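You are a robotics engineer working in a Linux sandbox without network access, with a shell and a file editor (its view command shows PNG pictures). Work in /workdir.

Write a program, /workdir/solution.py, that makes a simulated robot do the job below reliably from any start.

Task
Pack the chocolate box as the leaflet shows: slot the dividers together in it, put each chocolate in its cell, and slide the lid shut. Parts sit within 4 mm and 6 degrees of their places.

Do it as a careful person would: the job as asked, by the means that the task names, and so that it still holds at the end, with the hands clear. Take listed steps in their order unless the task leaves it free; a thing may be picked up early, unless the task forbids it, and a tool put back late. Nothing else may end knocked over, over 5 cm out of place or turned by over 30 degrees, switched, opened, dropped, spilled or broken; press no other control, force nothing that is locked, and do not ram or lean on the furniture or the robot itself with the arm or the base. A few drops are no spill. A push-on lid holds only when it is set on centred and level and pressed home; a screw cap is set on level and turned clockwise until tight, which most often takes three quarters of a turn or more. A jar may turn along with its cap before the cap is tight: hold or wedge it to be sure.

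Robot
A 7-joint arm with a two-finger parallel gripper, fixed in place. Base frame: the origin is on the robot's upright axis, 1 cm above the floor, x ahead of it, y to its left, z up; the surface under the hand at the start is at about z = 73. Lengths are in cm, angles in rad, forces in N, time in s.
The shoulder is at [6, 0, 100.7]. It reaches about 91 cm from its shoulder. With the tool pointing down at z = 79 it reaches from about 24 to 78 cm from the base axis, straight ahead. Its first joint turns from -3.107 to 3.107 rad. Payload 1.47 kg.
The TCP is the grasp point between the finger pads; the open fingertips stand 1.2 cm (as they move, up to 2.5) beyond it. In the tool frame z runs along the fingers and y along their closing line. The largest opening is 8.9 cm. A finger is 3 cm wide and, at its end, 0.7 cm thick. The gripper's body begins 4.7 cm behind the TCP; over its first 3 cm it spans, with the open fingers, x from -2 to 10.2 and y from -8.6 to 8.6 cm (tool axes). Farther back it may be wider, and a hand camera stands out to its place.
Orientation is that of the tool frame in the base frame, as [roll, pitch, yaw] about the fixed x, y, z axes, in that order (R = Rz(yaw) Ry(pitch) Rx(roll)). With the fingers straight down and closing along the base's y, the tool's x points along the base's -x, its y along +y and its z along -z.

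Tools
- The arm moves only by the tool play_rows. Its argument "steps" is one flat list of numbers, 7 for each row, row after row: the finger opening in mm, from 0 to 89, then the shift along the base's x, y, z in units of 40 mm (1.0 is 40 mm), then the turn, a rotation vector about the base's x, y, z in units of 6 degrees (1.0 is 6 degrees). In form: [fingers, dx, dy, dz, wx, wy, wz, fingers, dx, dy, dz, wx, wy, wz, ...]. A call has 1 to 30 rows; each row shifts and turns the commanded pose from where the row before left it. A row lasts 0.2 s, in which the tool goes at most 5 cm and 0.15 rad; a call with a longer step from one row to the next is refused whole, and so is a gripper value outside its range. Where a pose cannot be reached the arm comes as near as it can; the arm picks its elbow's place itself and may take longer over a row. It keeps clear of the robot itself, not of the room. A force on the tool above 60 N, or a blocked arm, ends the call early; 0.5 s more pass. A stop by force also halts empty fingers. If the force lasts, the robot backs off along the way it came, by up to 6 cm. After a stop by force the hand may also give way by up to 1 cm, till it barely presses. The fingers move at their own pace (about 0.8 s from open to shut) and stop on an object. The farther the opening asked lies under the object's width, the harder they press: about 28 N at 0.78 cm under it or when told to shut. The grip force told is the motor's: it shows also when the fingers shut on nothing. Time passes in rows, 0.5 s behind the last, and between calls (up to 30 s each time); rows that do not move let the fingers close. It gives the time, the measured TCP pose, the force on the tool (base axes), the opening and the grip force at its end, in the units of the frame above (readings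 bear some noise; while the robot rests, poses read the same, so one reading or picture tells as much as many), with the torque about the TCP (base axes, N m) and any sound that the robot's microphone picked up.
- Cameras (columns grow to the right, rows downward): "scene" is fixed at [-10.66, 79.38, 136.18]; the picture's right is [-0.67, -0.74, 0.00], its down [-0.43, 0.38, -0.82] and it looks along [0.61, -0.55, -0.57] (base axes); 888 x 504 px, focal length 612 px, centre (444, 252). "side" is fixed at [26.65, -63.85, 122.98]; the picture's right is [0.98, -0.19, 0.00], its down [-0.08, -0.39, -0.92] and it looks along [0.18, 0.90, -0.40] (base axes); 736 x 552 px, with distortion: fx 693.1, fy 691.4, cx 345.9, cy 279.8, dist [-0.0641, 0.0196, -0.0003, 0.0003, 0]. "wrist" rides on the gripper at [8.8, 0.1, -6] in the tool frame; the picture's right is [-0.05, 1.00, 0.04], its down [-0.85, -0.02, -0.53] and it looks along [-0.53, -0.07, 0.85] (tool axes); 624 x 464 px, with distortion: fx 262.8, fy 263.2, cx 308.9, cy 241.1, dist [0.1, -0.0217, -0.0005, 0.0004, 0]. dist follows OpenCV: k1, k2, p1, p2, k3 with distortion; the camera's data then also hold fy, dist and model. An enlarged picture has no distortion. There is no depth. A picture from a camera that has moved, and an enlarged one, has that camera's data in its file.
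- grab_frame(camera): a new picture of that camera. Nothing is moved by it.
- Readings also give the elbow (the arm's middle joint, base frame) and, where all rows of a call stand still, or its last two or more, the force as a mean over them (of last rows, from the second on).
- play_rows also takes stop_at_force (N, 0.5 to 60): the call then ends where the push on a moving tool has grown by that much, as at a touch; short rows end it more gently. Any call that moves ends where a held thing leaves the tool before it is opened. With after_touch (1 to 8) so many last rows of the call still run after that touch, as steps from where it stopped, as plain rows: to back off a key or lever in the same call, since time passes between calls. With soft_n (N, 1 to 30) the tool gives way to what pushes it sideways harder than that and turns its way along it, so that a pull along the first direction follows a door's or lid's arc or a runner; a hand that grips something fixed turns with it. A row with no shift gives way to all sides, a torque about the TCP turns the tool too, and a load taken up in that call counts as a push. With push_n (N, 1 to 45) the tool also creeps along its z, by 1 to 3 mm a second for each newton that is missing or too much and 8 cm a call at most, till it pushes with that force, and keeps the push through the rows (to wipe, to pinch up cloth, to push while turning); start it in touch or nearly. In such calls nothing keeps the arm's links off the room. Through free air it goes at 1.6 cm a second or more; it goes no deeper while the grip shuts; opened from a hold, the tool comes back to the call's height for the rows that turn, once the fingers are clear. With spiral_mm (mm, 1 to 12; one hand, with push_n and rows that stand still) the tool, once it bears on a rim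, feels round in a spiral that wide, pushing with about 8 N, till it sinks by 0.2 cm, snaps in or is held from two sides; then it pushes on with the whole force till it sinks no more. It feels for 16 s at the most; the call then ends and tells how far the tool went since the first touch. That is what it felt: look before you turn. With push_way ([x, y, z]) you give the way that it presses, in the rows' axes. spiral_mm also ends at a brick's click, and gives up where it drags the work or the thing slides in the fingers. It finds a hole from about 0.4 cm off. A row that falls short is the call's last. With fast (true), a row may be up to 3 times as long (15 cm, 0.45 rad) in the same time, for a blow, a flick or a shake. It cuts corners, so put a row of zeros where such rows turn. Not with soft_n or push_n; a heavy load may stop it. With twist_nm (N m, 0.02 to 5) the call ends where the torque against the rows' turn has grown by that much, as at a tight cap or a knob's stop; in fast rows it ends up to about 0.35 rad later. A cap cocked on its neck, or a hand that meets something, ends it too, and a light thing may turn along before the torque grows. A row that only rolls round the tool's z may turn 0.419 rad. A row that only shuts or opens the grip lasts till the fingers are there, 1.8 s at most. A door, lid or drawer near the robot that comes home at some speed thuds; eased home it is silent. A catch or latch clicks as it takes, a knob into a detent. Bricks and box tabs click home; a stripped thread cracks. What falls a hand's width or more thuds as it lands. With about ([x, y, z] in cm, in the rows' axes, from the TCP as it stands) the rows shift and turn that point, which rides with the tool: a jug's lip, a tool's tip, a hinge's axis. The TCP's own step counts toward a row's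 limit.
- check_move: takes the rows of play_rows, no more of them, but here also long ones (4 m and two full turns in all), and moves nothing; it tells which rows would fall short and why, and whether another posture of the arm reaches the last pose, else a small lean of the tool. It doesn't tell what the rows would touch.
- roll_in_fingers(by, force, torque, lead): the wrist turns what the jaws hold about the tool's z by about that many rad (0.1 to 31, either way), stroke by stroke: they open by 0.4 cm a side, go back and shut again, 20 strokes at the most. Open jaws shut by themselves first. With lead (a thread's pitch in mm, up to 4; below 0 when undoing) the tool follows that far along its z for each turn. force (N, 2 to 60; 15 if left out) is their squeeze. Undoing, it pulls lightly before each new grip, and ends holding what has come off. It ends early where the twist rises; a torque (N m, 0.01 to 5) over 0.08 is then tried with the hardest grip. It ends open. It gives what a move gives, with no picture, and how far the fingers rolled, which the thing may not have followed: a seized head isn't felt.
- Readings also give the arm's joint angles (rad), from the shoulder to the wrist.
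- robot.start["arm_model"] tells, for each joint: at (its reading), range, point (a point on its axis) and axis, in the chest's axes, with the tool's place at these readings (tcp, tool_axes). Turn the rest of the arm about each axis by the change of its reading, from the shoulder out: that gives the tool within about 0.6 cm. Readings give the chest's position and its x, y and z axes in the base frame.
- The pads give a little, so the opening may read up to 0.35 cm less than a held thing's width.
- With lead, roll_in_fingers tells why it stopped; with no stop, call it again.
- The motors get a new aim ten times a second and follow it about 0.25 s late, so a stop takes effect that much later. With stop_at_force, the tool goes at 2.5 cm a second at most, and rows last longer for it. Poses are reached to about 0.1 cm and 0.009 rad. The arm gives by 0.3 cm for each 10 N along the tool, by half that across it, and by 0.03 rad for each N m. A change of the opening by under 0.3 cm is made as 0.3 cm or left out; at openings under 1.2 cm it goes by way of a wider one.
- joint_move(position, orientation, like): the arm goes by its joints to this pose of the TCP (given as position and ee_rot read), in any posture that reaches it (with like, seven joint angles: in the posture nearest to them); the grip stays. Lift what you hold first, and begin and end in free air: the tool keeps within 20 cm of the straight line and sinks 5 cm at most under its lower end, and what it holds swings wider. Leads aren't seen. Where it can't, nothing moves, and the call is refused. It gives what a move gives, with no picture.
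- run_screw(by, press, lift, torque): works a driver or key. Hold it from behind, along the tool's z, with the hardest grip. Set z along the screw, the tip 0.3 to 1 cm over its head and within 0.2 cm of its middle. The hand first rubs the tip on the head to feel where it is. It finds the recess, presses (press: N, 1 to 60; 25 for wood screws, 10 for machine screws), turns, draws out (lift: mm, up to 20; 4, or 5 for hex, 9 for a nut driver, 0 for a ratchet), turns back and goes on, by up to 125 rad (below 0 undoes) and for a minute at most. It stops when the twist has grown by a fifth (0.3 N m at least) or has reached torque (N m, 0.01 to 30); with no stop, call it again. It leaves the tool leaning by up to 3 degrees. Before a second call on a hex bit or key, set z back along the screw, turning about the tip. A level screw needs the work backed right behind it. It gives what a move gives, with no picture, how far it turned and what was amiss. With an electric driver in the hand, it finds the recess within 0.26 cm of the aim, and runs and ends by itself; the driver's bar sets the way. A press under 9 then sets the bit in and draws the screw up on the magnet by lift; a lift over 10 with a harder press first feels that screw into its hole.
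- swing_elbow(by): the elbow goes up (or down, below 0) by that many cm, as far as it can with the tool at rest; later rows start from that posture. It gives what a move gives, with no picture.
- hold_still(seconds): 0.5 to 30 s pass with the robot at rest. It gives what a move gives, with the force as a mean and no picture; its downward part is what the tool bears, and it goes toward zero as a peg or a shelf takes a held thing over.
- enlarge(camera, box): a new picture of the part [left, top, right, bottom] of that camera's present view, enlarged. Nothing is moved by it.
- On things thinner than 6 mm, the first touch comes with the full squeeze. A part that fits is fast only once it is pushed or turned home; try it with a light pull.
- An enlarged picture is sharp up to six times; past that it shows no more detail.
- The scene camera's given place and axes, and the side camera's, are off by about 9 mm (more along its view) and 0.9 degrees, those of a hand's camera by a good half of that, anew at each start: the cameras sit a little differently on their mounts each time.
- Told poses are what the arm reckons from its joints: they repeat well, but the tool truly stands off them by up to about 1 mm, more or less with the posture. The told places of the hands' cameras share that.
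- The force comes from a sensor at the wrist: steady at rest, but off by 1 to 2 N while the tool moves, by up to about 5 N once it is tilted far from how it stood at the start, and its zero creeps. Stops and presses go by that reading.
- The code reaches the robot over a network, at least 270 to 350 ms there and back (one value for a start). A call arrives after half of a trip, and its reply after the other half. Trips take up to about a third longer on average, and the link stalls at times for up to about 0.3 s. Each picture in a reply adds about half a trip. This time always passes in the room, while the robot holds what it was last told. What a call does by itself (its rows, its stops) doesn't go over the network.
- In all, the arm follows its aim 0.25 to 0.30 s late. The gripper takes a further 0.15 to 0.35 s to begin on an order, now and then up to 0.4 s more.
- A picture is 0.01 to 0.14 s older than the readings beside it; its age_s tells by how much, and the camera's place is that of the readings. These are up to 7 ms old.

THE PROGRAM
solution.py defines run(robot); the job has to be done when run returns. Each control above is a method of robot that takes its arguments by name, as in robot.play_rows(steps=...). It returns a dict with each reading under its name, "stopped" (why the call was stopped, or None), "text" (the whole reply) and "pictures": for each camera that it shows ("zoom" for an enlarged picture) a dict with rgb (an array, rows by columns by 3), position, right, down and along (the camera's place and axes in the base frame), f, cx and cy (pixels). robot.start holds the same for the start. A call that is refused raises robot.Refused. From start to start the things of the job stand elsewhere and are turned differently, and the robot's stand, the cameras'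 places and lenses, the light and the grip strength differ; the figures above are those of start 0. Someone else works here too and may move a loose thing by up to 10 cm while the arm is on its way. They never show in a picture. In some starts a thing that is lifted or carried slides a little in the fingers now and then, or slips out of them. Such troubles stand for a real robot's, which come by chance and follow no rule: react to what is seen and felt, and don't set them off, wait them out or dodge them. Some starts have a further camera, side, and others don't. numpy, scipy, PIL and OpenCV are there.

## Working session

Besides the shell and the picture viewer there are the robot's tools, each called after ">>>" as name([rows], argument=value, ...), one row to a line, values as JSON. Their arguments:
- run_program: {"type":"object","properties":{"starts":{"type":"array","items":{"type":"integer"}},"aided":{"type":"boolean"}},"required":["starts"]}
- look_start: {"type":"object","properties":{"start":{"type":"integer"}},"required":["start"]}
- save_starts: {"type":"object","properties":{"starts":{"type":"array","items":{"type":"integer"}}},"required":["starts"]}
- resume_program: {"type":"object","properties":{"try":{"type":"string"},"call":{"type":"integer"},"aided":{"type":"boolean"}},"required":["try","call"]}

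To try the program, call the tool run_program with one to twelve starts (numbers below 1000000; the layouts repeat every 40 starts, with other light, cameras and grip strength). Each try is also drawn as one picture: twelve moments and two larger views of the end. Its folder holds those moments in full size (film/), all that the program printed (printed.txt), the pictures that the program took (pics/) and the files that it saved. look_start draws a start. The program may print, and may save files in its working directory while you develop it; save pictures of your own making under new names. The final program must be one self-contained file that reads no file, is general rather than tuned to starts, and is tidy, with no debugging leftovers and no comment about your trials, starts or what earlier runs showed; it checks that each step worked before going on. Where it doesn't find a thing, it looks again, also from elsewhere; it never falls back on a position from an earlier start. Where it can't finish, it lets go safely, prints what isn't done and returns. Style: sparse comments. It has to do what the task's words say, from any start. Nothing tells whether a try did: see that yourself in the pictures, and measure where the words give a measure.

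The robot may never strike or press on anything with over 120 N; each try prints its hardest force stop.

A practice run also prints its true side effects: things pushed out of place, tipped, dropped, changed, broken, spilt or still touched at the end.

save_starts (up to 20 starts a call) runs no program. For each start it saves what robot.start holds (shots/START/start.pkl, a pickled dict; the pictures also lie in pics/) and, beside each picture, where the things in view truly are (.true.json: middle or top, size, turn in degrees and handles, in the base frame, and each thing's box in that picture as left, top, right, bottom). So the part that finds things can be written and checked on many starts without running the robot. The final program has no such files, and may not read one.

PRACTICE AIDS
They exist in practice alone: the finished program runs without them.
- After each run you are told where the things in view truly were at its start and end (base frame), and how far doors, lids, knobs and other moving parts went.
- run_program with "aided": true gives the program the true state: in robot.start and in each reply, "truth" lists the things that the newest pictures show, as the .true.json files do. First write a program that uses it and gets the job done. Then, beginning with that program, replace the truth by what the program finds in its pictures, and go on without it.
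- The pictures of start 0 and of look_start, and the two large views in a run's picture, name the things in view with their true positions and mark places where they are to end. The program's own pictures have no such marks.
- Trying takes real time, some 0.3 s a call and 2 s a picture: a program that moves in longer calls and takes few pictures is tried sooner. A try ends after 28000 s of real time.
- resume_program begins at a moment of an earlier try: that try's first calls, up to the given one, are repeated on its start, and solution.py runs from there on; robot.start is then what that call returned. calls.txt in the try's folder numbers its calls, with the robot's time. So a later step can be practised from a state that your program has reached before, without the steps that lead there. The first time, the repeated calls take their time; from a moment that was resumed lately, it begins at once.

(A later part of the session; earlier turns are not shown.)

```bash
cd /workdir && cat src/k_steps.py | head -430
```

```text
# ---------------------------------------------------------------- the steps

class Stock:
    """Where to look first for parts of one sort: where one slipped out, then where they were."""

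    def __init__(self, bench):
        self.bench, self.spot, self.lost = bench, None, None

    def places(self):
        if self.lost is not None:
            yield self.lost
            self.lost = None
        if self.spot is not None:
            yield self.spot


class Step:
    """A piece of the job: `act` works at it and `done` looks whether it is finished."""

    name, tries = "", 6

    def __init__(self, bench, stock=None):
        self.bench, self.arm, self.eyes, self.scale = bench, bench.arm, bench.eyes, bench.scale
        self.stock, self.attempt = stock or Stock(bench), 0

    def run(self):
        for self.attempt in range(self.tries + 1):
            try:
                if self.attempt and self.done():
                    return
                if self.attempt < self.tries:
                    self.act()
            except Trouble as trouble:
                print(f"{self.name}: {trouble}.")
                note('at', self.arm.pose.p, self.arm.reply['time'], self.arm.reply['stopped'])
                if isinstance(trouble, Slipped) and self.bench.source:
                    self.stock.lost = flat(self.arm.pose.p) + (self.arm.table + 1.5) * Z
                    self.bench.let_go(self.bench.source[1])
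                self.bench.put_back()
        raise Trouble("it did not work after several attempts")


def bare_table(view, plan, box, scale):
    """Each grid point's distance from anything but the table top and the box."""
    colour = np.log(cv2.GaussianBlur(plan.picture(view, view.colour, box.p[2]), (0, 0), 0.8) + 8)
    tint = np.dstack([colour[..., 0] - colour[..., 1], colour[..., 2] - colour[..., 1], colour[..., 1]])
    beyond = (abs(box.inv()(plan.ground)) - scale * BOX_HALF)[..., :2].max(2)
    usual = np.nanmedian(tint[(beyond > 2) & (beyond < 7)], 0)
    bare = (abs(tint - usual + (0, 0, 0.15)) < (0.06, 0.06, 0.4)).all(2)
    bare = ndimage.median_filter(bare, 3) | (beyond < 1.8)
    return ndimage.distance_transform_edt(np.pad(bare, 1))[1:-1, 1:-1] * plan.cell


class PlaceBox(Step):
    """Moves the box, only if need be: so that the lid can be slid in, or back to where it stood."""

    name, tries = "Making room for the lid", 3

    def __init__(self, bench, home=None):
        super().__init__(bench)
        self.home = home

    def awkward(self, box):
        def at(x, yaws):
            return min(self.arm.effort(box @ Pose(vec(x, 0, 8), pointing_down(yaw))) for yaw in yaws)

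        across = math.pi / 2, -math.pi / 2
        lid = min(at(10, [yaw]) + at(31, [yaw]) for yaw in across)
        astray = 0 if self.home is None else norm(box.p - self.home)
        return lid if math.isinf(lid) else lid + at(-7, across) + at(0, (0, math.pi)) + max(0, astray - 1)

    def done(self):
        return self.awkward(self.bench.box) < 4

    def act(self):
        bench, arm = self.bench, self.arm
        if self.done():
            return
        arm.asked = WIDE
        goal, grip, lift = self.choose(self.eyes.look_from(ring(bench.box.p, 40), 42))
        bench.look_at_box()
        note('moving box', goal.p - bench.box.p, wrap(goal.yaw - bench.box.yaw) / DEG, lift)
        bench.hover(bench.box @ grip, 1.9)
        if not bench.track_box(self.eyes.look()):
            raise Trouble("the box is no longer where it was")
        bench.take(bench.box @ grip, BOX_WALL * self.scale)
        try:
            arm.line(arm.pose.moved(lift * Z), 1.0)
            arm.line((goal @ grip).moved(lift * Z), 1.2)
            arm.feel(goal @ grip, 6, 0.3)
        finally:
            held = arm.pose @ grip.inv()
            bench.box = level(flat(held.p) + arm.table * Z, held.yaw)
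            bench.let_go(1.9)
            bench.look_at_box()

    def choose(self, view):
        """The nearest easy place for the box, the grip on its wall and how high to lift it."""
        box, scale = self.bench.box, self.scale
        plan = Plan(box.p, 30, 0.3)
        free = bare_table(view, plan, box, scale)
        foot = scale * BOX_HALF * lattice(np.linspace(-1, 1, 15), np.linspace(-1, 1, 9))
        walls = [pair for side in (1, -1) for pair in grips(scale * vec(0, side * 4.975, 3.55), BOX_WALL)]
        places = []
        for shift, degrees in itertools.product(lattice(range(-12, 13, 2), range(-12, 13, 2)), range(-140, 141, 10)):
            goal = level(box.p + shift, box.yaw + degrees * DEG)
            room = free[plan.index(goal(foot))].min()
            if room > 0.8:
                cost = 0.1 * norm(shift) + (norm(shift) > 4.5) + abs(degrees) / 60 + max(0, 1.8 - room)
                places.append((cost, goal))
        options = []
        for cost, goal in sorted(places, key=lambda place: place[0]):
            if options and cost > min(option[0] for option in options):
                break
            cost += self.awkward(goal)
            if math.isfinite(cost):
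                way = [box.blend(goal, share) for share in np.linspace(0, 1, 11)]
                clear = min(free[plan.index(pose(foot))].min() for pose in way) > 0.6
                options += [(cost + 2 * (not clear) + lean + self.arm.effort(*(pose @ grip for pose in way[::2])) / 3,
                             (goal, grip, 0.7 if clear else 4.8)) for lean, grip in walls if lean < 1.6]
        return cheapest(options, "there is no room to turn the box")


class Divider(Step):
    """Takes a divider off the block and pushes it down between the box's ribs."""

    tries = 9

    def __init__(self, bench, stock, length, x):
        super().__init__(bench, stock)
        self.length = length
        self.name = "The long divider" if length == LONG else f"Short divider {SLOTS.index(x) + 1}"
        self.seat = level(self.scale * vec(x, 0, BOX_FLOOR + DIVIDER_HIGH), 0 if length == LONG else math.pi / 2)
        self.in_slot, self.tried, self.awkward = None, [], False

    def done(self):
        view = self.bench.look_at_box(self.slant())
        seat, fits = self.bench.box @ self.seat, []
        for height, pitch in itertools.product(np.arange(0, 2.9, 0.4), (0, -1.4, 1.4)):
            guess = seat.nudged(vec(0, 0, height, 0, pitch / self.length, 0))
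            pose, score = fit(divider_top(self.length, ends=False), self.scale, guess, [view],
                              (0, 0, 0.3, 0, 0.08, 0), (0.25, 0.2, 0.15, 0.1))
            fits.append((score * min(1.0, 1.5 * shine([view], pose, 0.8 * self.length)), pose))
        score, pose = max(fits, key=lambda pair: pair[0])
        self.in_slot = pose if score > 0.5 else None
        note(self.name, score, pose.p[2] - seat.p[2], pose.tilt, level=2)
        return score > 0.5 and pose.p[2] - seat.p[2] + abs(pose.x[2]) * self.length / 2 < 0.28

    def slant(self):
        """Looking across the divider shows how high it stands."""
        outward = self.bench.box.R.T @ toward(self.arm.bearing(self.bench.box.p))
        return 0.55 * self.seat.y * (1 if self.seat.y @ outward > 0 else -1)

    def act(self):
        if self.in_slot is not None:
            return self.press()
        stock = self.stock
        stock.find(self.length)
        try:
            fallen = [face for length, face in stock.fallen if length == self.length]
            options = self.options(stock.standing)
            if fallen and (self.bench.in_box(fallen[0].p) or not options):
                grip = Fallen(self, stock.examine(self.length, fallen[self.attempt % len(fallen)])).fetch()
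            else:
                grip = self.fetch(*cheapest(options, "no divider can be gripped"))
            self.insert(grip)
        except Trouble:
            stock.across = None
            raise

    def seats(self, grip):
        seat = self.bench.box @ self.seat
        return [(self.arm.effort(pose @ grip, self.bench.above(pose @ grip, CARRY)), pose)
                for pose in (seat, seat.reversed())]

    def grips(self, depths):
        """The grips on the faces with which the divider can be put in its slot, with their costs."""
        spots = (2.3, -2.3, 0, 6.7, -6.7) if self.length == LONG else (2.2, -2.2, 0)
        for x, depth in itertools.product(spots, depths):
            for lean, grip in grips(vec(x * self.scale, 0, -depth), DIVIDER_THICK):
                cost = min(cost for cost, _ in self.seats(grip))
                if math.isfinite(cost):
                    yield cost + lean + (depth < 1) + 0.4 * abs(abs(x) - 2.2) + 0.7 * (x * grip.x[0] > 0), grip

    def options(self, standing):
        options = []
        for part in (pose for length, pose in standing if length == self.length):
            obstacles = self.stock.obstacles(part)
            misses = sum(norm(part.p - spot) < 0.3 for spot in self.tried)
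            for (cost, grip), opening in itertools.product(self.grips((1.1, 0.6)), (1.3, 0.8)):
                for skew in sorted(range(-20, 21, 4), key=abs):
                    pose = skewed(part @ grip, skew)
                    effort = self.arm.effort(pose, self.bench.above(pose, HOVER))
                    room = finger_room(pose, opening, obstacles)
                    if math.isfinite(effort) and room > 0.05:
                        cost += effort + abs(skew) / 2 + 8 * max(0, 0.35 - room) + 4 * (misses + (opening < 1))
                        options.append((cost, (part, grip, skew, opening)))
                        break
        return options

    def fetch(self, part, grip, skew, opening):
        bench = self.bench
        note('grip', grip.p, grip.tilt / DEG, skew, opening, level=2)
        self.tried.append(part.p)
        bench.hover(skewed(part @ grip, skew), opening)
        view = self.eyes.look(around(part, (self.length / 2, 0), 1))
        part, score = fit(divider_top(self.length), self.scale, part, [view], (0.1, 0.2, 0, 0, 0, 0.03), (0.25, 0.2, 0.15, 0.1))
        score *= min(1.0, 1.5 * shine([view], part, self.length * self.scale))
        note('hover', score, level=2)
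        if score < 0.45:
            raise Trouble("the divider is no longer where it was")
        bench.take(skewed(part @ grip, skew), DIVIDER_THICK * self.scale, slack=0.17 + abs(skew) / 40)
        grip = part.inv() @ skewed(self.arm.pose, -skew)
        self.arm.rise(CARRY, 1.0)
        return grip

    def insert(self, grip):
        bench, arm, scale = self.bench, self.arm, self.scale
        seat = bench.box.inv() @ cheapest(self.seats(grip), "the slot is out of reach")
        clear = (BOX_TOP - BOX_FLOOR) * scale + 0.5
        for aside, along in ((0, 0), (0, 0), (0.1, 0.1), (-0.1, -0.1), (0.15, -0.2), (-0.15, 0.2)):
            grip = self.in_hand(bench.carry_to_box(seat @ grip, clear), grip)
            goal = bench.box @ seat @ grip.moved(vec(along, aside, 0))
            if self.lower(goal):
                return bench.let_go(1.3)
            note('blocked', arm.pose.p - goal.p, arm.reply['force'])
        raise Trouble("the divider does not go between the ribs")

    def lower(self, goal):
        """Goes just past the rim, the ribs' tops and the notches in turn; False if one of them bears."""
        arm, scale = self.arm, self.scale
        for height, tolerance in ((BOX_TOP - BOX_FLOOR, 0.06), (DIVIDER_HIGH, 0.045), (DIVIDER_HIGH / 2, None)):
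            if tolerance:
                ready = goal.moved((height * scale + 0.35) * Z)
                arm.play([ready])
                arm.settle(ready, tolerance, self.length / 2)
            free = arm.weigh()
            if arm.feel(goal.moved((height * scale - 0.45) * Z), 5, 0.3) or arm.weigh() - free > 0.9:
                return False
            note('lower', height, arm.pose.p - goal.p, arm.reply['force'][2] - free)
        arm.feel(goal.moved(-0.1 * Z), 6, 0.3)
        note('gap', arm.pose.p - goal.p, arm.reply['force'], level=2)
        return True

    def in_hand(self, view, grip):
        """The grip as it is now, since the divider may have slid."""
        expected = self.arm.pose @ grip.inv()
        part, score = held_divider(view, self.bench.from_afar(), self.length, self.scale, expected, grip(2 * Z))
        note('in hand', score, expected.inv()(part.p), turn_of(expected.R.T @ part.R), level=2)
        if self.arm.opening < 0.12:
            raise Slipped("the divider is no longer in the fingers")
        return part.inv() @ self.arm.pose if score > 0.5 else grip

    def press(self):
        """Presses a divider that stands high in its slot with the shut fingertips."""
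        bench, arm, top = self.bench, self.arm, self.in_slot
        x = math.copysign(min(abs(top.x[2]) * 30, 0.25 * self.length), top.x[2])
        seat = bench.box @ self.seat
        poses = [(lean, seat @ grip) for lean, grip in grips(x * X, 0, np.arange(4) * math.pi / 2)]
        pose = cheapest([(3 * lean + arm.effort(pose), pose) for lean, pose in poses], "the slot is out of reach")
        arm.asked = 0
        arm.travel(bench.above(pose, CARRY))
        arm.feel(pose.moved(-0.4 * Z), 15, 0.3)


class Fallen:
    """Gets a fallen divider between the pads; one that lies flat is first laid on the box's wall."""

    def __init__(self, step, face):
        self.step, self.bench, self.arm, self.face = step, step.bench, step.arm, face
        self.width, self.half = step.scale * DIVIDER_HIGH, step.scale * step.length / 2
        self.stood = Pose(vec(0, self.width, -DIVIDER_THICK) / 2, turn(-X * 90 * DEG))
        self.obstacles = np.vstack([step.stock.obstacles(face), step.stock.block])
        self.holds = list(step.grips([1.2]))

    def fetch(self):
        options = self.scoops(self.face, self.obstacles) if self.face.y[2] > 0.6 else []
        if not options:
            options = self.scoops(self.lay_on_wall(), None)
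        grip, pose, opening = cheapest(options, "the divider is out of reach")
        arm, start = self.arm, pose.moved(-1.7 * pose.z)
        self.bench.hover(start, opening)
        if arm.feel(start, 4.5) or arm.feel(pose, 4.5, 0.3):
            raise Trouble("the fingers met something on the way down")
        arm.jaws(0)
        note('scoop', arm.opening, arm.reply['force'], arm.pose.p - pose.p, pose.tilt / DEG)
        self.bench.source = pose, opening
        arm.play(arm.steps(arm.pose, arm.pose.moved(2.8 * Z - 0.8 * pose.z), 0.3))
        arm.rise(CARRY, 1.0)
        note('scooped', arm.opening)
        if arm.opening < 0.12:
            raise Slipped("the fingers did not get hold of the part")
        return grip.moved(0.3 * (opening - 1.3) * Z)

    def scoops(self, face, obstacles):
        """Grips on the faces in which the fingers come in aslant and the divider turns to follow them."""
        options = []
        for (cost, grip), skew in itertools.product(self.holds, range(-40, 41, 10)):
            pose = face @ self.stood @ Pose(-0.75 * Z, turn(X * skew * DEG)) @ grip.moved(0.75 * Z)
            opening = 1.3 + abs(skew) / 45
            if pose.z[2] < -0.6 and (obstacles is None or finger_room(pose, opening, obstacles) > 0):
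                cost += abs(skew) / 10 + 12 * grip.tilt + self.arm.effort(pose.moved(2 * Z), self.bench.above(pose, CARRY))
                options.append((cost, (grip, pose, opening)))
        return [option for option in options if math.isfinite(option[0])]

    def rests(self):
        """Places on the box's walls, with the top edge jutting out, and the costs of the new grip there."""
        box = self.bench.box
        walls = [(x, side * 5.05, (1 - side) * math.pi / 2) for x in (0, -4, 4) for side in (1, -1)]
        for x, y, yaw in walls + [(-9.5, 0, math.pi / 2)]:
            rest = level(self.step.scale * vec(x, y, BOX_TOP + DIVIDER_THICK), yaw)
            room = np.linalg.norm(flat(self.obstacles - (box @ rest)(9 * Y)), axis=1).min()
            cost = min((cost for cost, _ in self.scoops(box @ rest, None)), default=math.inf)
            yield cost + max(0, 6 - room) + abs(x) / 20, rest

    def edge_grips(self):
        """Grips across the divider's height, with the fingertips as level as the pads allow."""
        bench, rests, options = self.bench, list(self.rests()), []
        for x in np.arange(0.6 - self.half, self.half - 0.5, 0.7):
            for lean, grip in grips(vec(x, 0, -0.6), self.width):
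                skew = np.clip(math.asin((self.face @ grip).y[2]) / DEG, -12, 12)
                pose = skewed(self.face @ grip, skew).moved(-abs(skew) / 40 * Z)
                room = finger_room(pose.moved(0.3 * Z), self.width + 0.7, self.obstacles)
                if room > 0:
                    cost = (self.arm.effort(pose, bench.above(pose, HOVER)) + 12 * abs(pose.x[2])
                            + 0.3 * (lean + abs(x)) + 6 * max(0, 0.6 - room))
                    options += [(cost + more + self.arm.effort(bench.above(bench.box @ rest @ grip, CARRY)),
                                 (pose, skew, rest)) for more, rest in rests]
        return [option for option in options if math.isfinite(option[0])]

    def lay_on_wall(self):
        bench, arm = self.bench, self.arm
        options = [] if self.step.awkward else self.edge_grips()
        self.step.awkward = bool(options)  # until the grip has held
        if not options:
            self.free()
            raise Trouble("the divider had to be moved clear")
        pose, skew, rest = cheapest(options, "")
        bench.hover(pose, self.width + 0.7)
        bench.take(pose.moved(-0.5 * Z), self.width, self.width - 0.6, short=1.2 + abs(skew) / 40 + 1.5 * abs(pose.x[2]))
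        grip = self.face.inv() @ skewed(arm.pose, -skew)
        grip = grip.moved(-grip.p[1] * Y)
        note('rest', rest.p, grip.p, skew)
        arm.rise(CARRY, 1.0)
        self.step.awkward = False
        bench.carry_to_box(rest @ grip)
        goal = bench.box @ rest @ grip
        arm.settle(bench.above(goal, HOVER), 0.06, self.half)
        arm.feel(goal.moved(-0.3 * Z), 3, 0.3)
        note('laid', arm.pose.p - goal.p, arm.reply['force'], arm.opening)
        bench.let_go(self.width + 0.7)
        self.step.stock.lost = (bench.box @ rest).p
        return bench.box @ rest

    def room(self, shift):
        """How good a place the divider would have, moved by this much: clear of things, yet near the box."""
        spots = self.face(lattice(vec(0, -0.7, 0.7) * self.half, (0,))) + shift
        clear = np.linalg.norm(flat(self.obstacles - spots[:, None]), axis=2).min(1)
        return np.minimum(clear, 4).mean() - 0.05 * norm(spots[0] - self.bench.box.p)

    def free(self):
        """Moves the divider to where there is more room: a flat one is drawn, any other pushed."""
        bench, arm, face = self.bench, self.arm, self.face
        if face.tilt < 0.2 and face.p[2] < arm.table + 1.2:
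            shift = max(4 * toward(face.yaw + np.arange(8) * 45 * DEG), key=self.room)
            return bench.drag(face(lattice(vec(0, -0.5, 0.5) * self.half, (0,))), shift)
        pose, shift = cheapest(self.pushes(), "the divider cannot be got at")
        bench.hover(pose, 0)
        arm.settle(bench.above(pose, HOVER), 0.07, 4)
        arm.feel(pose, 3)
        arm.feel(arm.pose.moved(shift), 8)
        note('pushed', shift, arm.pose.p - pose.p, arm.reply['stopped'])

    def pushes(self):
        """Pushes that topple a divider standing on its head, or else shift it along and off the block."""
        bench, face = self.bench, self.face
        high = face(math.copysign(self.width / 2, face.y[2]) * Y) - 0.5 * Z
        beneath = np.linalg.norm(flat(self.step.stock.block - face.p), axis=1) < 2.6
        on_block = beneath.sum() > 20 and abs(face.x[2]) < 0.07
        if on_block:
            high[2] = max(high[2] - 0.4, self.arm.table + BLOCK_TOP * bench.scale + 0.14)
        if face.y[2] < -0.7:
            pushes = [(high + x * face.x, -unit(flat(face.z)), 5) for x in (0, 1 - self.half, self.half - 1)]
        else:
            pushes = [(high - side * self.half * face.x + y * flat(face.p - high), side * unit(flat(face.x)),
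                       12 if on_block else 5) for side in (1, -1) for y in (0.3, 0, 1, 2)]
        for (spot, way, far), yaw in itertools.product(pushes, (90, -90, 0, 180)):
            passed = self.obstacles - np.arange(far + 1)[:, None, None] * way
            for lean, pose in grips(spot - 2.3 * way, 0, [heading(way) + yaw * DEG]):
                if lean < 1.1 and finger_room(pose, 0, passed).min() > 0:
                    effort = self.arm.effort(pose, pose.moved(far * way), bench.above(pose, HOVER))
                    yield effort + 2 * lean + (yaw % 180 == 0) - self.room((far - 1.5) * way), (pose, far * way)


class DividerStock(Stock):
    """The dividers that are not yet in their slots."""

    def __init__(self, bench):
        super().__init__(bench)
        self.across, self.standing, self.fallen, self.block = None, [], [], NO_LOAD

    def spots(self):
        bench = self.bench
        yield from self.places()
        for views in bench.surveys():
            known = [(bench.box.p, 13)] + [(spot, 13) for spot in (lid_spot(bench, views), sweets_spot(bench, views))
                                           if spot is not None]
            yield from clutter(views, bench.box.p, bench.arm.table, known)[:2]

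    def find(self, length):
        bench = self.bench
        bench.arm.asked = WIDE
        for spot in self.spots():
            if bench.arm.radius(spot) < 92 and self.look(spot, length):
                if spot is not self.lost:
                    self.spot = np.mean([pose.p for _, pose in self.standing + self.fallen], 0)
                self.across = self.standing[0][1].y if self.standing and not self.fallen else None
                return
        raise Trouble("no such divider is to be seen")

    def look(self, spot, length):
        """Tells whether there is such a divider; fallen ones are looked for once anything is amiss."""
        bench, table = self.bench, self.bench.arm.table
        across = toward(bench.arm.bearing(spot) + 0.9) if self.across is None else self.across
        radius = 18 if spot is self.lost else 14
        views = bench.eyes.look_twice(spot, radius, across=across)
        if self.across is None:
            views.append(bench.eyes.look_from(ring(spot, radius), 27, 0.3 * np.cross(across, Z)))
        found = dividers_in(views, spot, 16, table, bench.scale, [length, SHORT, SHORT, SHORT])
        self.standing, self.fallen = [pair for pair in found if not bench.in_box(pair[1].p)], []
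```

```bash
cd /workdir && sed -n 430,850p src/k_steps.py
```

```text
        self.standing, self.fallen = [pair for pair in found if not bench.in_box(pair[1].p)], []
        if length not in dict(self.standing) or self.across is None and self.spot is not None:
            self.add_fallen(views, spot, 16)
        note('dividers', len(self.standing), [(n, f.p, f.y[2], f.x[2]) for n, f in self.fallen], level=2)
        return length in dict(self.standing + self.fallen)

    def add_fallen(self, views, spot, radius):
        bench = self.bench
        found = fallen_in(views, spot, radius, bench.arm.table, bench.scale)
        self.fallen = [(length, face) for length, face in found if face.y[2] < 0.92]
        for length, face in self.fallen:
            self.standing = [(size, pose) for size, pose in self.standing
                             if (abs(face.inv()(pose.p)) > (length / 2, 1.9, 0.8)).any()]
            for view in views:
                view.hide(around(face, bench.scale * vec(length, DIVIDER_HIGH) / 2, 0.35, -0.1))
        wood = woodwork(views, spot, bench.arm.table)
        self.block = wood[~bench.in_box(wood)]

    def examine(self, length, face):
        """The fallen divider as views from right across it show it."""
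        eyes = self.bench.eyes
        views = eyes.look_twice(face.p, 13, 22, unit(np.cross(Z, face.x)), 0.45)
        self.add_fallen(views + [eyes.look_from(ring(face.p, 13), 22)], face.p, 6)
        note('examined', [(n, f.p, f.y[2], f.x[2]) for n, f in self.fallen])
        return cheapest([(norm(pose.p - face.p), pose) for size, pose in self.fallen if size == length],
                        "the fallen divider cannot be made out")

    def obstacles(self, wanted):
        """Points on the box and on the other dividers."""
        outlines = [shape(length).at(pose, self.bench.scale)
                    for shape, found in ((divider_top, self.standing), (divider_face, self.fallen))
                    for length, pose in found if pose is not wanted]
        return np.vstack([outline.points for outline in outlines] + [self.bench.box_points()])


def sweets_spot(bench, views, kind=None):
    """The middle of the chocolates that the overview shows outside the box."""
    height = bench.arm.table + PLATTER * bench.scale
    found = [pair for view in views
             for pair in chocolates_in([view], view.on_level([view.centre * (1, 0.8)], height)[0], 34, bench.scale)]
    spots = np.array([pose.p for sort, pose in found if sort in ((kind,) if kind else ("red", "gold"))
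                      and not bench.in_box(pose.p, 1)]).reshape(-1, 3)
    if not len(spots):
        return None
    near = np.linalg.norm(spots[:, None] - spots, axis=2) < 18
    return spots[near[near.sum(1).argmax()]].mean(0)


def lid_spot(bench, views):
    height = bench.arm.table + 1.4
    lid, score = strongest(lid_in([view], view.on_level([view.centre * (1, 0.8)], height)[0], 34, bench.scale)
                           for view in views)
    return lid.p if score > 0.65 else None


class Platter(Stock):
    """The chocolates that are not yet in the box."""

    def spots(self, kind):
        yield from self.places()
        for views in self.bench.surveys():
            spot = sweets_spot(self.bench, views, None if self.spot is None else kind)
            if spot is not None:
                yield spot

    def find(self, kind):
        bench = self.bench
        bench.arm.asked = WIDE
        for spot in self.spots(kind):
            spot = flat(spot) + (bench.arm.table + PLATTER * bench.scale) * Z
            views = bench.eyes.look_twice(spot, 17, 29)
            found = [(sort, Pose(flat(pose.p) + spot[2] * Z) if -0.35 < pose.p[2] - spot[2] else pose)
                     for sort, pose in chocolates_in(views, spot, 18, bench.scale, 0.8)
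                     if not bench.in_box(pose.p, 1)]
            note('sweets', len(found), level=2)
            if any(sort == kind for sort, _ in found):
                self.spot = np.mean([pose.p for _, pose in found], 0)
                return found
        raise Trouble(f"no {kind} chocolate is to be seen")


class Chocolate(Step):
    """Takes a chocolate gently and lets it into its cell from just above the dividers."""

    def __init__(self, bench, platter, index):
        super().__init__(bench, platter)
        self.kind, self.cell = bench.kinds[index], self.scale * CELLS[index]
        self.name = f"Chocolate {index + 1} ({self.kind})"
        self.width, self.still_needed, self.released = 2.8 * self.scale, bench.kinds[index:].count(self.kind), False
        self.loose, self.height = self.width + 0.35, GRIP_HEIGHTS[self.kind]
        along = np.arange(-9.5, 9.5, 0.12)
        walls = [lattice(along, (-4.6, 4.6, -5.1, 5.1), (3.3, 4, BOX_TOP)), lattice((-9.05, -9.5), along, (3.3, 4, BOX_TOP)),
                 lattice((9.05, 9.5), along, (GROOVE,)), lattice(along, (-0.15, 0.15), (3.3,)),
                 lattice(np.add.outer(SLOTS, (-0.15, 0.15)).ravel(), along, (3.3,)), lattice(along[::4], along[::4], (2.9,))]
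        walls = self.scale * np.vstack(walls) - self.cell
        self.walls = walls[np.linalg.norm(flat(walls), axis=1) < 3.8]

    def done(self):
        view = self.bench.look_at_box(flat(self.cell) / 20, 18 + 2 * self.attempt)
        cell = self.bench.box(self.cell)
        pose, score = fit_chocolate([view], self.kind, self.scale, Pose(cell))
        there = score > 0.6 and kind_at([view], pose, self.scale) == self.kind
        note(self.name, score, there, (pose.p - cell) @ self.bench.box.R, level=2 if there and norm(pose.p - cell) < 0.25 else 1)
        return there

    def act(self):
        sweets = self.stock.find(self.kind)
        if self.released and [kind for kind, _ in sweets].count(self.kind) < self.still_needed:
            raise Trouble("the chocolate is not seen to sit right in its cell")
        self.insert(self.fetch(*self.choose(sweets)))

    def drops(self, grip):
        """Tool poses that hold the chocolate as low in its cell as the fingers can go, with their costs."""
        falls, options = np.arange(0.4, 4.6, 0.04), []
        for yaw in np.arange(8) * 45 * DEG:
            turned = level(0 * Z, yaw - heading(grip.y)) @ grip
            room = finger_room(turned, self.loose, self.walls - falls[:, None, None] * Z)
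            fall = falls[room < 0.07].max() + 0.1
            pose = self.bench.box @ turned.moved(self.cell + fall * Z)
            options.append((4 * fall + self.arm.effort(pose, self.bench.above(pose, CARRY)), pose))
        return options

    def choose(self, sweets):
        """The chocolate and the grip; one near the fingers' edge lets them go down beside the box's walls."""
        holds, options = [], []
        upright = grips(self.height * self.scale * Z, self.width, [0])
        for (lean, grip), offset in itertools.product(upright, (0, 0.95, -0.95, 1.05, -1.05)):
            grip = grip.moved(offset * grip.x)
            holds.append((1.5 * lean + 0.5 * abs(offset) + min(cost for cost, _ in self.drops(grip)), grip))
        for kind, part in sweets:
            if kind != self.kind:
                continue
            others = [ring(pose(self.scale * height * Z), self.scale * radius) for sort, pose in sweets
                      if pose is not part for radius, height in CUP + PROFILES[sort]]
            obstacles = np.vstack(others + [self.bench.box_points(), ring(part.p, 3.2, 40)])
            for (cost, grip), yaw in itertools.product(holds, np.arange(24) * 15 * DEG):
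                pose = part @ level(0 * Z, yaw) @ grip
                room = finger_room(pose, self.width + 0.8, obstacles)
                if room > 0.05:
                    cost += self.arm.effort(pose, self.bench.above(pose, HOVER)) + 4 * max(0, 0.7 - room)
                    options.append((cost + 0.1 * abs(self.arm.posture(pose)[2]), (part, part.inv() @ pose)))
        return cheapest(options, "no such chocolate can be gripped")

    def fetch(self, part, grip):
        bench = self.bench
        bench.hover(part @ grip, self.width + 0.8)
        view = self.eyes.look(ring(part(Z), 4))
        seen, score = fit_chocolate([view], self.kind, self.scale, part)
        note('hover', score, seen.p - part.p, grip.tilt / DEG, level=2)
        if score < 0.65:
            raise Trouble("the chocolate is no longer where it was")
        self.height = max(0.9, self.height - 0.15)  # should another attempt be needed, it grips deeper
        bench.take(seen @ grip, self.width, self.width - 0.4)
        grip = seen.inv() @ self.arm.pose
        self.arm.rise(CARRY, 1.0)
        return grip.moved(-grip.y * (grip.p @ grip.y))

    def insert(self, grip):
        bench, arm = self.bench, self.arm
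        place = bench.box.inv() @ cheapest(self.drops(grip), "the cell is out of reach")
        bench.carry_to_box(place)
        goal = bench.box @ place
        for ready in (bench.above(goal, BOX_TOP + 3.4), goal.moved(0.4 * Z)):
            if ready.p[2] > goal.p[2] and not arm.feel(ready, 4.5):
                arm.settle(ready, 0.06, 3)
        arm.feel(goal, 4.5, 0.3)
        note('drop', arm.pose.p - goal.p, arm.reply['stopped'], arm.reply['finger_force'], arm.reply['force'][2], (goal @ grip.inv()).p[2] - bench.box(self.cell)[2], (grip.inv().p)[0])
        self.released = True
        bench.let_go(self.loose)


class Lid(Step):
    """Takes the lid by its handle, feeds it into the grooves and pushes it shut."""

    name, tries = "The lid", 8

    def __init__(self, bench):
        super().__init__(bench)
        self.shut = Pose(self.scale * vec(BOX_WALL - BOX_HALF[0] + LID_HALF[0], 0, GROOVE + LID_THICK))
        self.mouth = (2 * BOX_HALF[0] - BOX_WALL) * self.scale
        self.handle = Pose(self.scale * flat(HANDLE))
        self.tips = lattice((-9,), (-4.5, 4.5))
        self.in_grooves, self.home, self.pushes = None, None, 0

    def in_box(self, out, lift=0.0):
        """The lid's pose when it lacks this much of being shut."""
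        return self.bench.box @ self.shut.moved(out * X + lift * Z)

    def done(self):
        self.arm.asked = WIDE
        view, fits = self.bench.look_at_box(distance=30, beyond=12), []
        for out in np.arange(0, self.mouth - 5, 0.5):
            lid, score = fit_lid([view], self.scale, self.in_box(out), (0.4, 0.1, 0.05, 0, 0, 0.01), LID_ENDS)
            window = math.prod(support([(view, edge.at(lid, self.scale))], 0.25, 0.35) for edge in LID_WINDOW)
            fits.append((lid, (0.9 + 0.1 * score) * window * has_handle([view], lid, self.scale)))
        lid, score = strongest(fits)
        out = self.in_box(0).inv()(lid.p)[0]
        self.in_grooves = out if score > 0.4 else None
        note('lid at', score, out)
        return score > 0.4 and out < 0.1 + 0.02 * self.pushes

    def act(self):
        if self.in_grooves is not None:
            return self.push(self.in_grooves)
        if self.home is None:
            self.home = self.bench.box.p
        lid = self.find()
        depth = self.depth(lid)
        if depth is None:
            PlaceBox(self.bench, self.home).run()
        elif depth > 4:
            return self.push(self.mouth - depth)
        options = self.options(lid)
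        if all(math.isinf(cost) for cost, _ in options):
            return self.drag(lid)
        grip = self.fetch(lid, *cheapest(options, ""))
        if depth is None:
            return self.feed(grip)
        free = self.arm.weigh() - 0.4
        self.arm.play(self.arm.steps(self.arm.pose, self.in_box(self.mouth - depth, 0.1) @ grip, 0.5))
        self.bench.from_afar(10)
        self.slide(grip, depth, free)

    def depth(self, lid):
        """How far the lid's tip already sticks in the grooves, if it does."""
        x, y, z = self.in_box(self.mouth).inv()(lid(-self.scale * LID_HALF[0] * X)) + self.scale * LID_HALF[0] * X
        return -x if x < -0.2 and abs(y) < 0.7 and abs(z) < 0.55 and lid.x @ self.bench.box.x > 0.97 else None

    def find(self):
        bench = self.bench
        self.arm.asked = WIDE
        for spot in itertools.chain(self.stock.places(), (lid_spot(bench, views) for views in bench.surveys())):
            if spot is not None:
                views = self.eyes.look_twice(spot, 13)
                lid, score = strongest(lid_in(views, flat(spot) + (self.arm.table + height) * Z, 12, self.scale)
                                       for height in (1.2, 3.8))
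                note('lid', score, level=2)
                if score > 0.65:
                    self.stock.spot = lid.p
                    return lid
        raise Trouble("the lid is not to be seen")

    def width(self, grip):
        return 2 * self.scale * HANDLE_HALF[abs(grip.y).argmax()]

    def grips(self):
        """Grips across the handle and, at a price, on its ends."""
        tip = self.handle.p + 0.3 * Z
        for price, half, yaw in zip((0, 1.5), HANDLE_HALF, (math.pi / 2, 0)):
            for lean, grip in grips(tip, 2 * half * self.scale, (yaw, yaw + math.pi)):
                yield price + lean, grip.moved(1.15 * math.sin(grip.tilt) * Z)

    def options(self, lid):
        """Grips with their skews; only in the narrow grip does the lid turn to follow the pads."""
        options = []
        for (cost, grip), skew in itertools.product(self.grips(), range(-15, 16, 3)):
            cost += abs(skew) / 3.5 * self.width(grip)
            grip = grip.moved((self.width(grip) / 2 + 0.7) * abs(skew) * DEG * Z)
            if abs(grip.y[1]) > 0.5:
                grip, skew = skewed(grip, skew), 0
            pose = skewed(lid @ grip, skew)
            cost += self.arm.effort(pose, self.bench.above(pose, HOVER),
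                                    self.in_box(self.mouth - 8) @ grip, self.in_box(self.mouth + 2.5) @ grip)
            options.append((cost if cost < 20 else math.inf, (grip, skew)))
        return options

    def drag(self, lid):
        shift = -12 * toward(self.arm.bearing(lid.p))
        self.bench.drag(lid(lattice((0, -2, -4, -6), (0, -2, 2))), shift)
        self.stock.spot = lid.p + shift

    def fetch(self, lid, grip, skew):
        bench, arm = self.bench, self.arm
        note('lid grip', self.width(grip), grip.tilt / DEG, skew, lid.tilt / DEG)
        bench.hover(skewed(lid @ grip, skew), self.width(grip) + 1.3)
        lid, score = fit(LID_FRAME, self.scale, lid, [self.eyes.look()], (0.5, 0.5, 0.05, 0, 0, 0.04))
        note('hover', score, level=2)
        if score < 0.55:
            raise Trouble("the lid is no longer where it was")
        bench.take(skewed(lid @ grip, skew), self.width(grip), slack=0.45 + abs(skew) / 40)
        return lid.inv() @ skewed(arm.pose, -skew)

    def locate(self, views, lid, slack, wide):
        """The lid's pose in the views; a wide search tries it drooping and rolled, the mildest first."""
        fits = [(lid, 0)]
        turns = lattice((0, -2, 2, -4, 4), np.arange(-9, 7.1, 0.75)) if wide else [0 * Z]
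        for angles in sorted(turns, key=norm):
            if views and strongest(fits)[1] < 0.8:
                guess = lid @ self.handle.nudged(np.r_[0 * Z, angles * DEG]) @ self.handle.inv()
                pose, score = fit_lid(views, self.scale, guess, slack)
                fits.append((pose, score - 0.03 * (wrap(pose.yaw - guess.yaw) / slack[5]) ** 2))
        seen, score = strongest(fits)
        if views: note('lid in hand', len(views), len(fits), score, lid.inv()(seen(-9 * X)) + 9 * X, turn_of(lid.R.T @ seen.R), level=2)
        return (seen, True) if score > 0.6 else (lid, False)

    def in_hand(self, grip):
        """The grip as it is now: the wrist camera shows how the lid sits, the others where its tip hangs."""
        close = [self.eyes.look()] if grip.x[0] < 0.5 else []
        lid, known = self.locate(close, self.arm.pose @ grip.inv(), (0.1, 0.5, 0.3, 0.08, 0.03, 0.03), True)
        afar = self.bench.from_afar(10)
        lid, seen = self.locate(afar, lid, (0.1, 0.1, 0.1, 0.008, 0.01 if known else 0.03, 0.007), not known)
        if (close or afar) and not (known or seen):
            raise Trouble("the lid does not sit right in the fingers")
        return lid.inv() @ self.arm.pose

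    def feed(self, grip):
        """Brings the lid's tip into the grooves; where it misses them, the box gives way."""
        bench, arm = self.bench, self.arm
        arm.load = grip.inv()(around(Pose(), LID_HALF, 0))
        arm.rise(CARRY + 2, 1.0)
        arm.travel(bench.above(self.in_box(self.mouth + 2.5) @ grip, CARRY + 2), 2.5)
        arm.line(self.in_box(self.mouth + 2.5, 0.5) @ grip, 1.0)
        for lift in (0.0, -0.1, 0.12):
            ready = self.in_box(self.mouth + 0.5, lift)
            for _ in range(4):
                grip = self.in_hand(grip)
                if abs((arm.pose @ grip.inv())(self.tips) - ready(self.tips)).max() < 0.11:
                    break
                arm.settle(ready @ grip, 0.05, 18)
            grip = self.touched(grip)
            arm.settle(ready @ grip, 0.05, 18)
            free = arm.weigh()
            stopped = arm.feel(arm.pose.moved(-2 * bench.box.x), 6, 0.3)
            depth = 1.5 - (bench.shoved() if bench.watching else self.shoved_by_feel(free))
            if not stopped and (depth > 0.85 or depth > 0.4 and arm.weigh() - free < -0.4):
                return self.slide(grip, depth, free)
            note('!! lid blocked', lift, depth)
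            arm.line(self.in_box(self.mouth + 2.5, lift) @ grip, 0.6)
            bench.shoved()
        raise Trouble("the lid does not enter the grooves")

    def touched(self, grip):
        """The grip with the tip's height set right by a touch on top of the rails."""
        arm, top, error = self.arm, (BOX_TOP - GROOVE) * self.scale, 0.0
        outside, inside = (self.in_box(self.mouth + out, top + 0.6) @ grip for out in (0.5, -1.3))
        arm.line(outside, 1.0)
        arm.line(inside, 1.0)
        free = arm.weigh()
        for drop in np.arange(0.3, 1.4, 0.2):
            arm.line(inside.moved(-drop * Z))
            bearing = arm.weigh() - free
            note('tip', ((arm.pose @ grip.inv())(-8 * X) - self.in_box(0, top).p)[2], bearing)
            if bearing > 0.6:
                error = ((arm.pose @ grip.inv())(-8 * X) - self.in_box(0, top).p)[2] + 0.05 * bearing
                break
        arm.line(inside, 1.0)
        arm.line(outside, 1.0)
        note('tip error', error)
        return self.handle.nudged(vec(0, 0, 0, 0, error / 16.3, 0)) @ self.handle.inv() @ grip

    def shoved_by_feel(self, free):
        """A tip that has entered is held down by the rails; any other has pushed the box along."""
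        bench, arm, pose = self.bench, self.arm, self.arm.pose
        for lift in (0.25, 0.5, 0.75):
            arm.line(pose.moved(lift * Z))
            note('lifted', lift, arm.reply['force'][2] - free)
            if arm.weigh() - free < -0.8:
                arm.line(pose)
                return 0.0
        bench.box = bench.box.moved(-1.5 * bench.box.x)
        return 1.5

    def slide(self, grip, depth, free):
        """Slides the lid on until the grooves can bear it; it must rest on the box, not lift it."""
        bench, arm = self.bench, self.arm
        track, shoved = (bench.box.inv() @ arm.pose).moved(depth * X), 0.0
        try:
            while depth + 1.2 * shoved < 7 and shoved < 3.5:
                for _ in range(3):
                    bearing = arm.weigh() - free
                    if bearing > -0.45:
                        break
                    track = track.moved(-0.2 * Z)
                    arm.line(bench.box @ track.moved(-depth * X))
                    note('lowered', bearing)
                track = track.moved(np.clip(0.06 * (bearing - 0.4), -0.05, 0.1) * Z)
                if arm.feel(bench.box @ track.moved(-(depth + 2.2) * X), 8, 0.45):
                    raise Trouble("the lid sticks in the grooves")
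                way = max(0.0, bench.shoved())
                depth, shoved = depth + 2.2 - way, shoved + way
        finally:
            self.stock.spot = (arm.pose @ grip.inv()).p
            bench.let_go(self.width(grip) + 1.3)

    def push(self, out):
        """Straddles the handle and eases the lid home with the rear finger."""
        bench, arm = self.bench, self.arm
        grip = cheapest([(3 * cost + arm.effort(self.in_box(0) @ grip, self.in_box(out) @ grip), grip.moved(0.3 * Z))
                         for cost, grip in self.grips() if abs(grip.y[0]) > 0.5], "the lid's handle is out of reach")
        arm.asked = self.width(grip) + 1.6
        arm.travel(bench.above(self.in_box(out) @ grip, CARRY))
        if arm.feel(self.in_box(out) @ grip):
            raise Trouble("the fingers met something on the way down")
        arm.feel(self.in_box(-1.6) @ grip, 15, 0.35)
        self.pushes += 1
        note('pushed', arm.reply['force'], arm.reply['stopped'])
        arm.line(arm.pose.moved(0.6 * bench.box.x))


def run(robot):
    bench = Bench(robot)
    doing = "Looking over the table"
    try:
        bench.survey()
        bench.read_leaflet()
        bench.measure_box()
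        stock, platter = DividerStock(bench), Platter(bench)
        steps = [PlaceBox(bench), Divider(bench, stock, LONG, 0.0)]
        steps += [Divider(bench, stock, SHORT, x) for x in SLOTS]
        steps += [Chocolate(bench, platter, index) for index in range(len(CELLS))]
        steps += [Lid(bench)]
        for step in steps:
            doing = step.name
            step.run()
        print("The box is packed and its lid is shut.")
    except Exception as trouble:
        print(f"Not done from this step on. {doing}: {trouble}.")
    with suppress(Trouble):
        bench.put_back()
```

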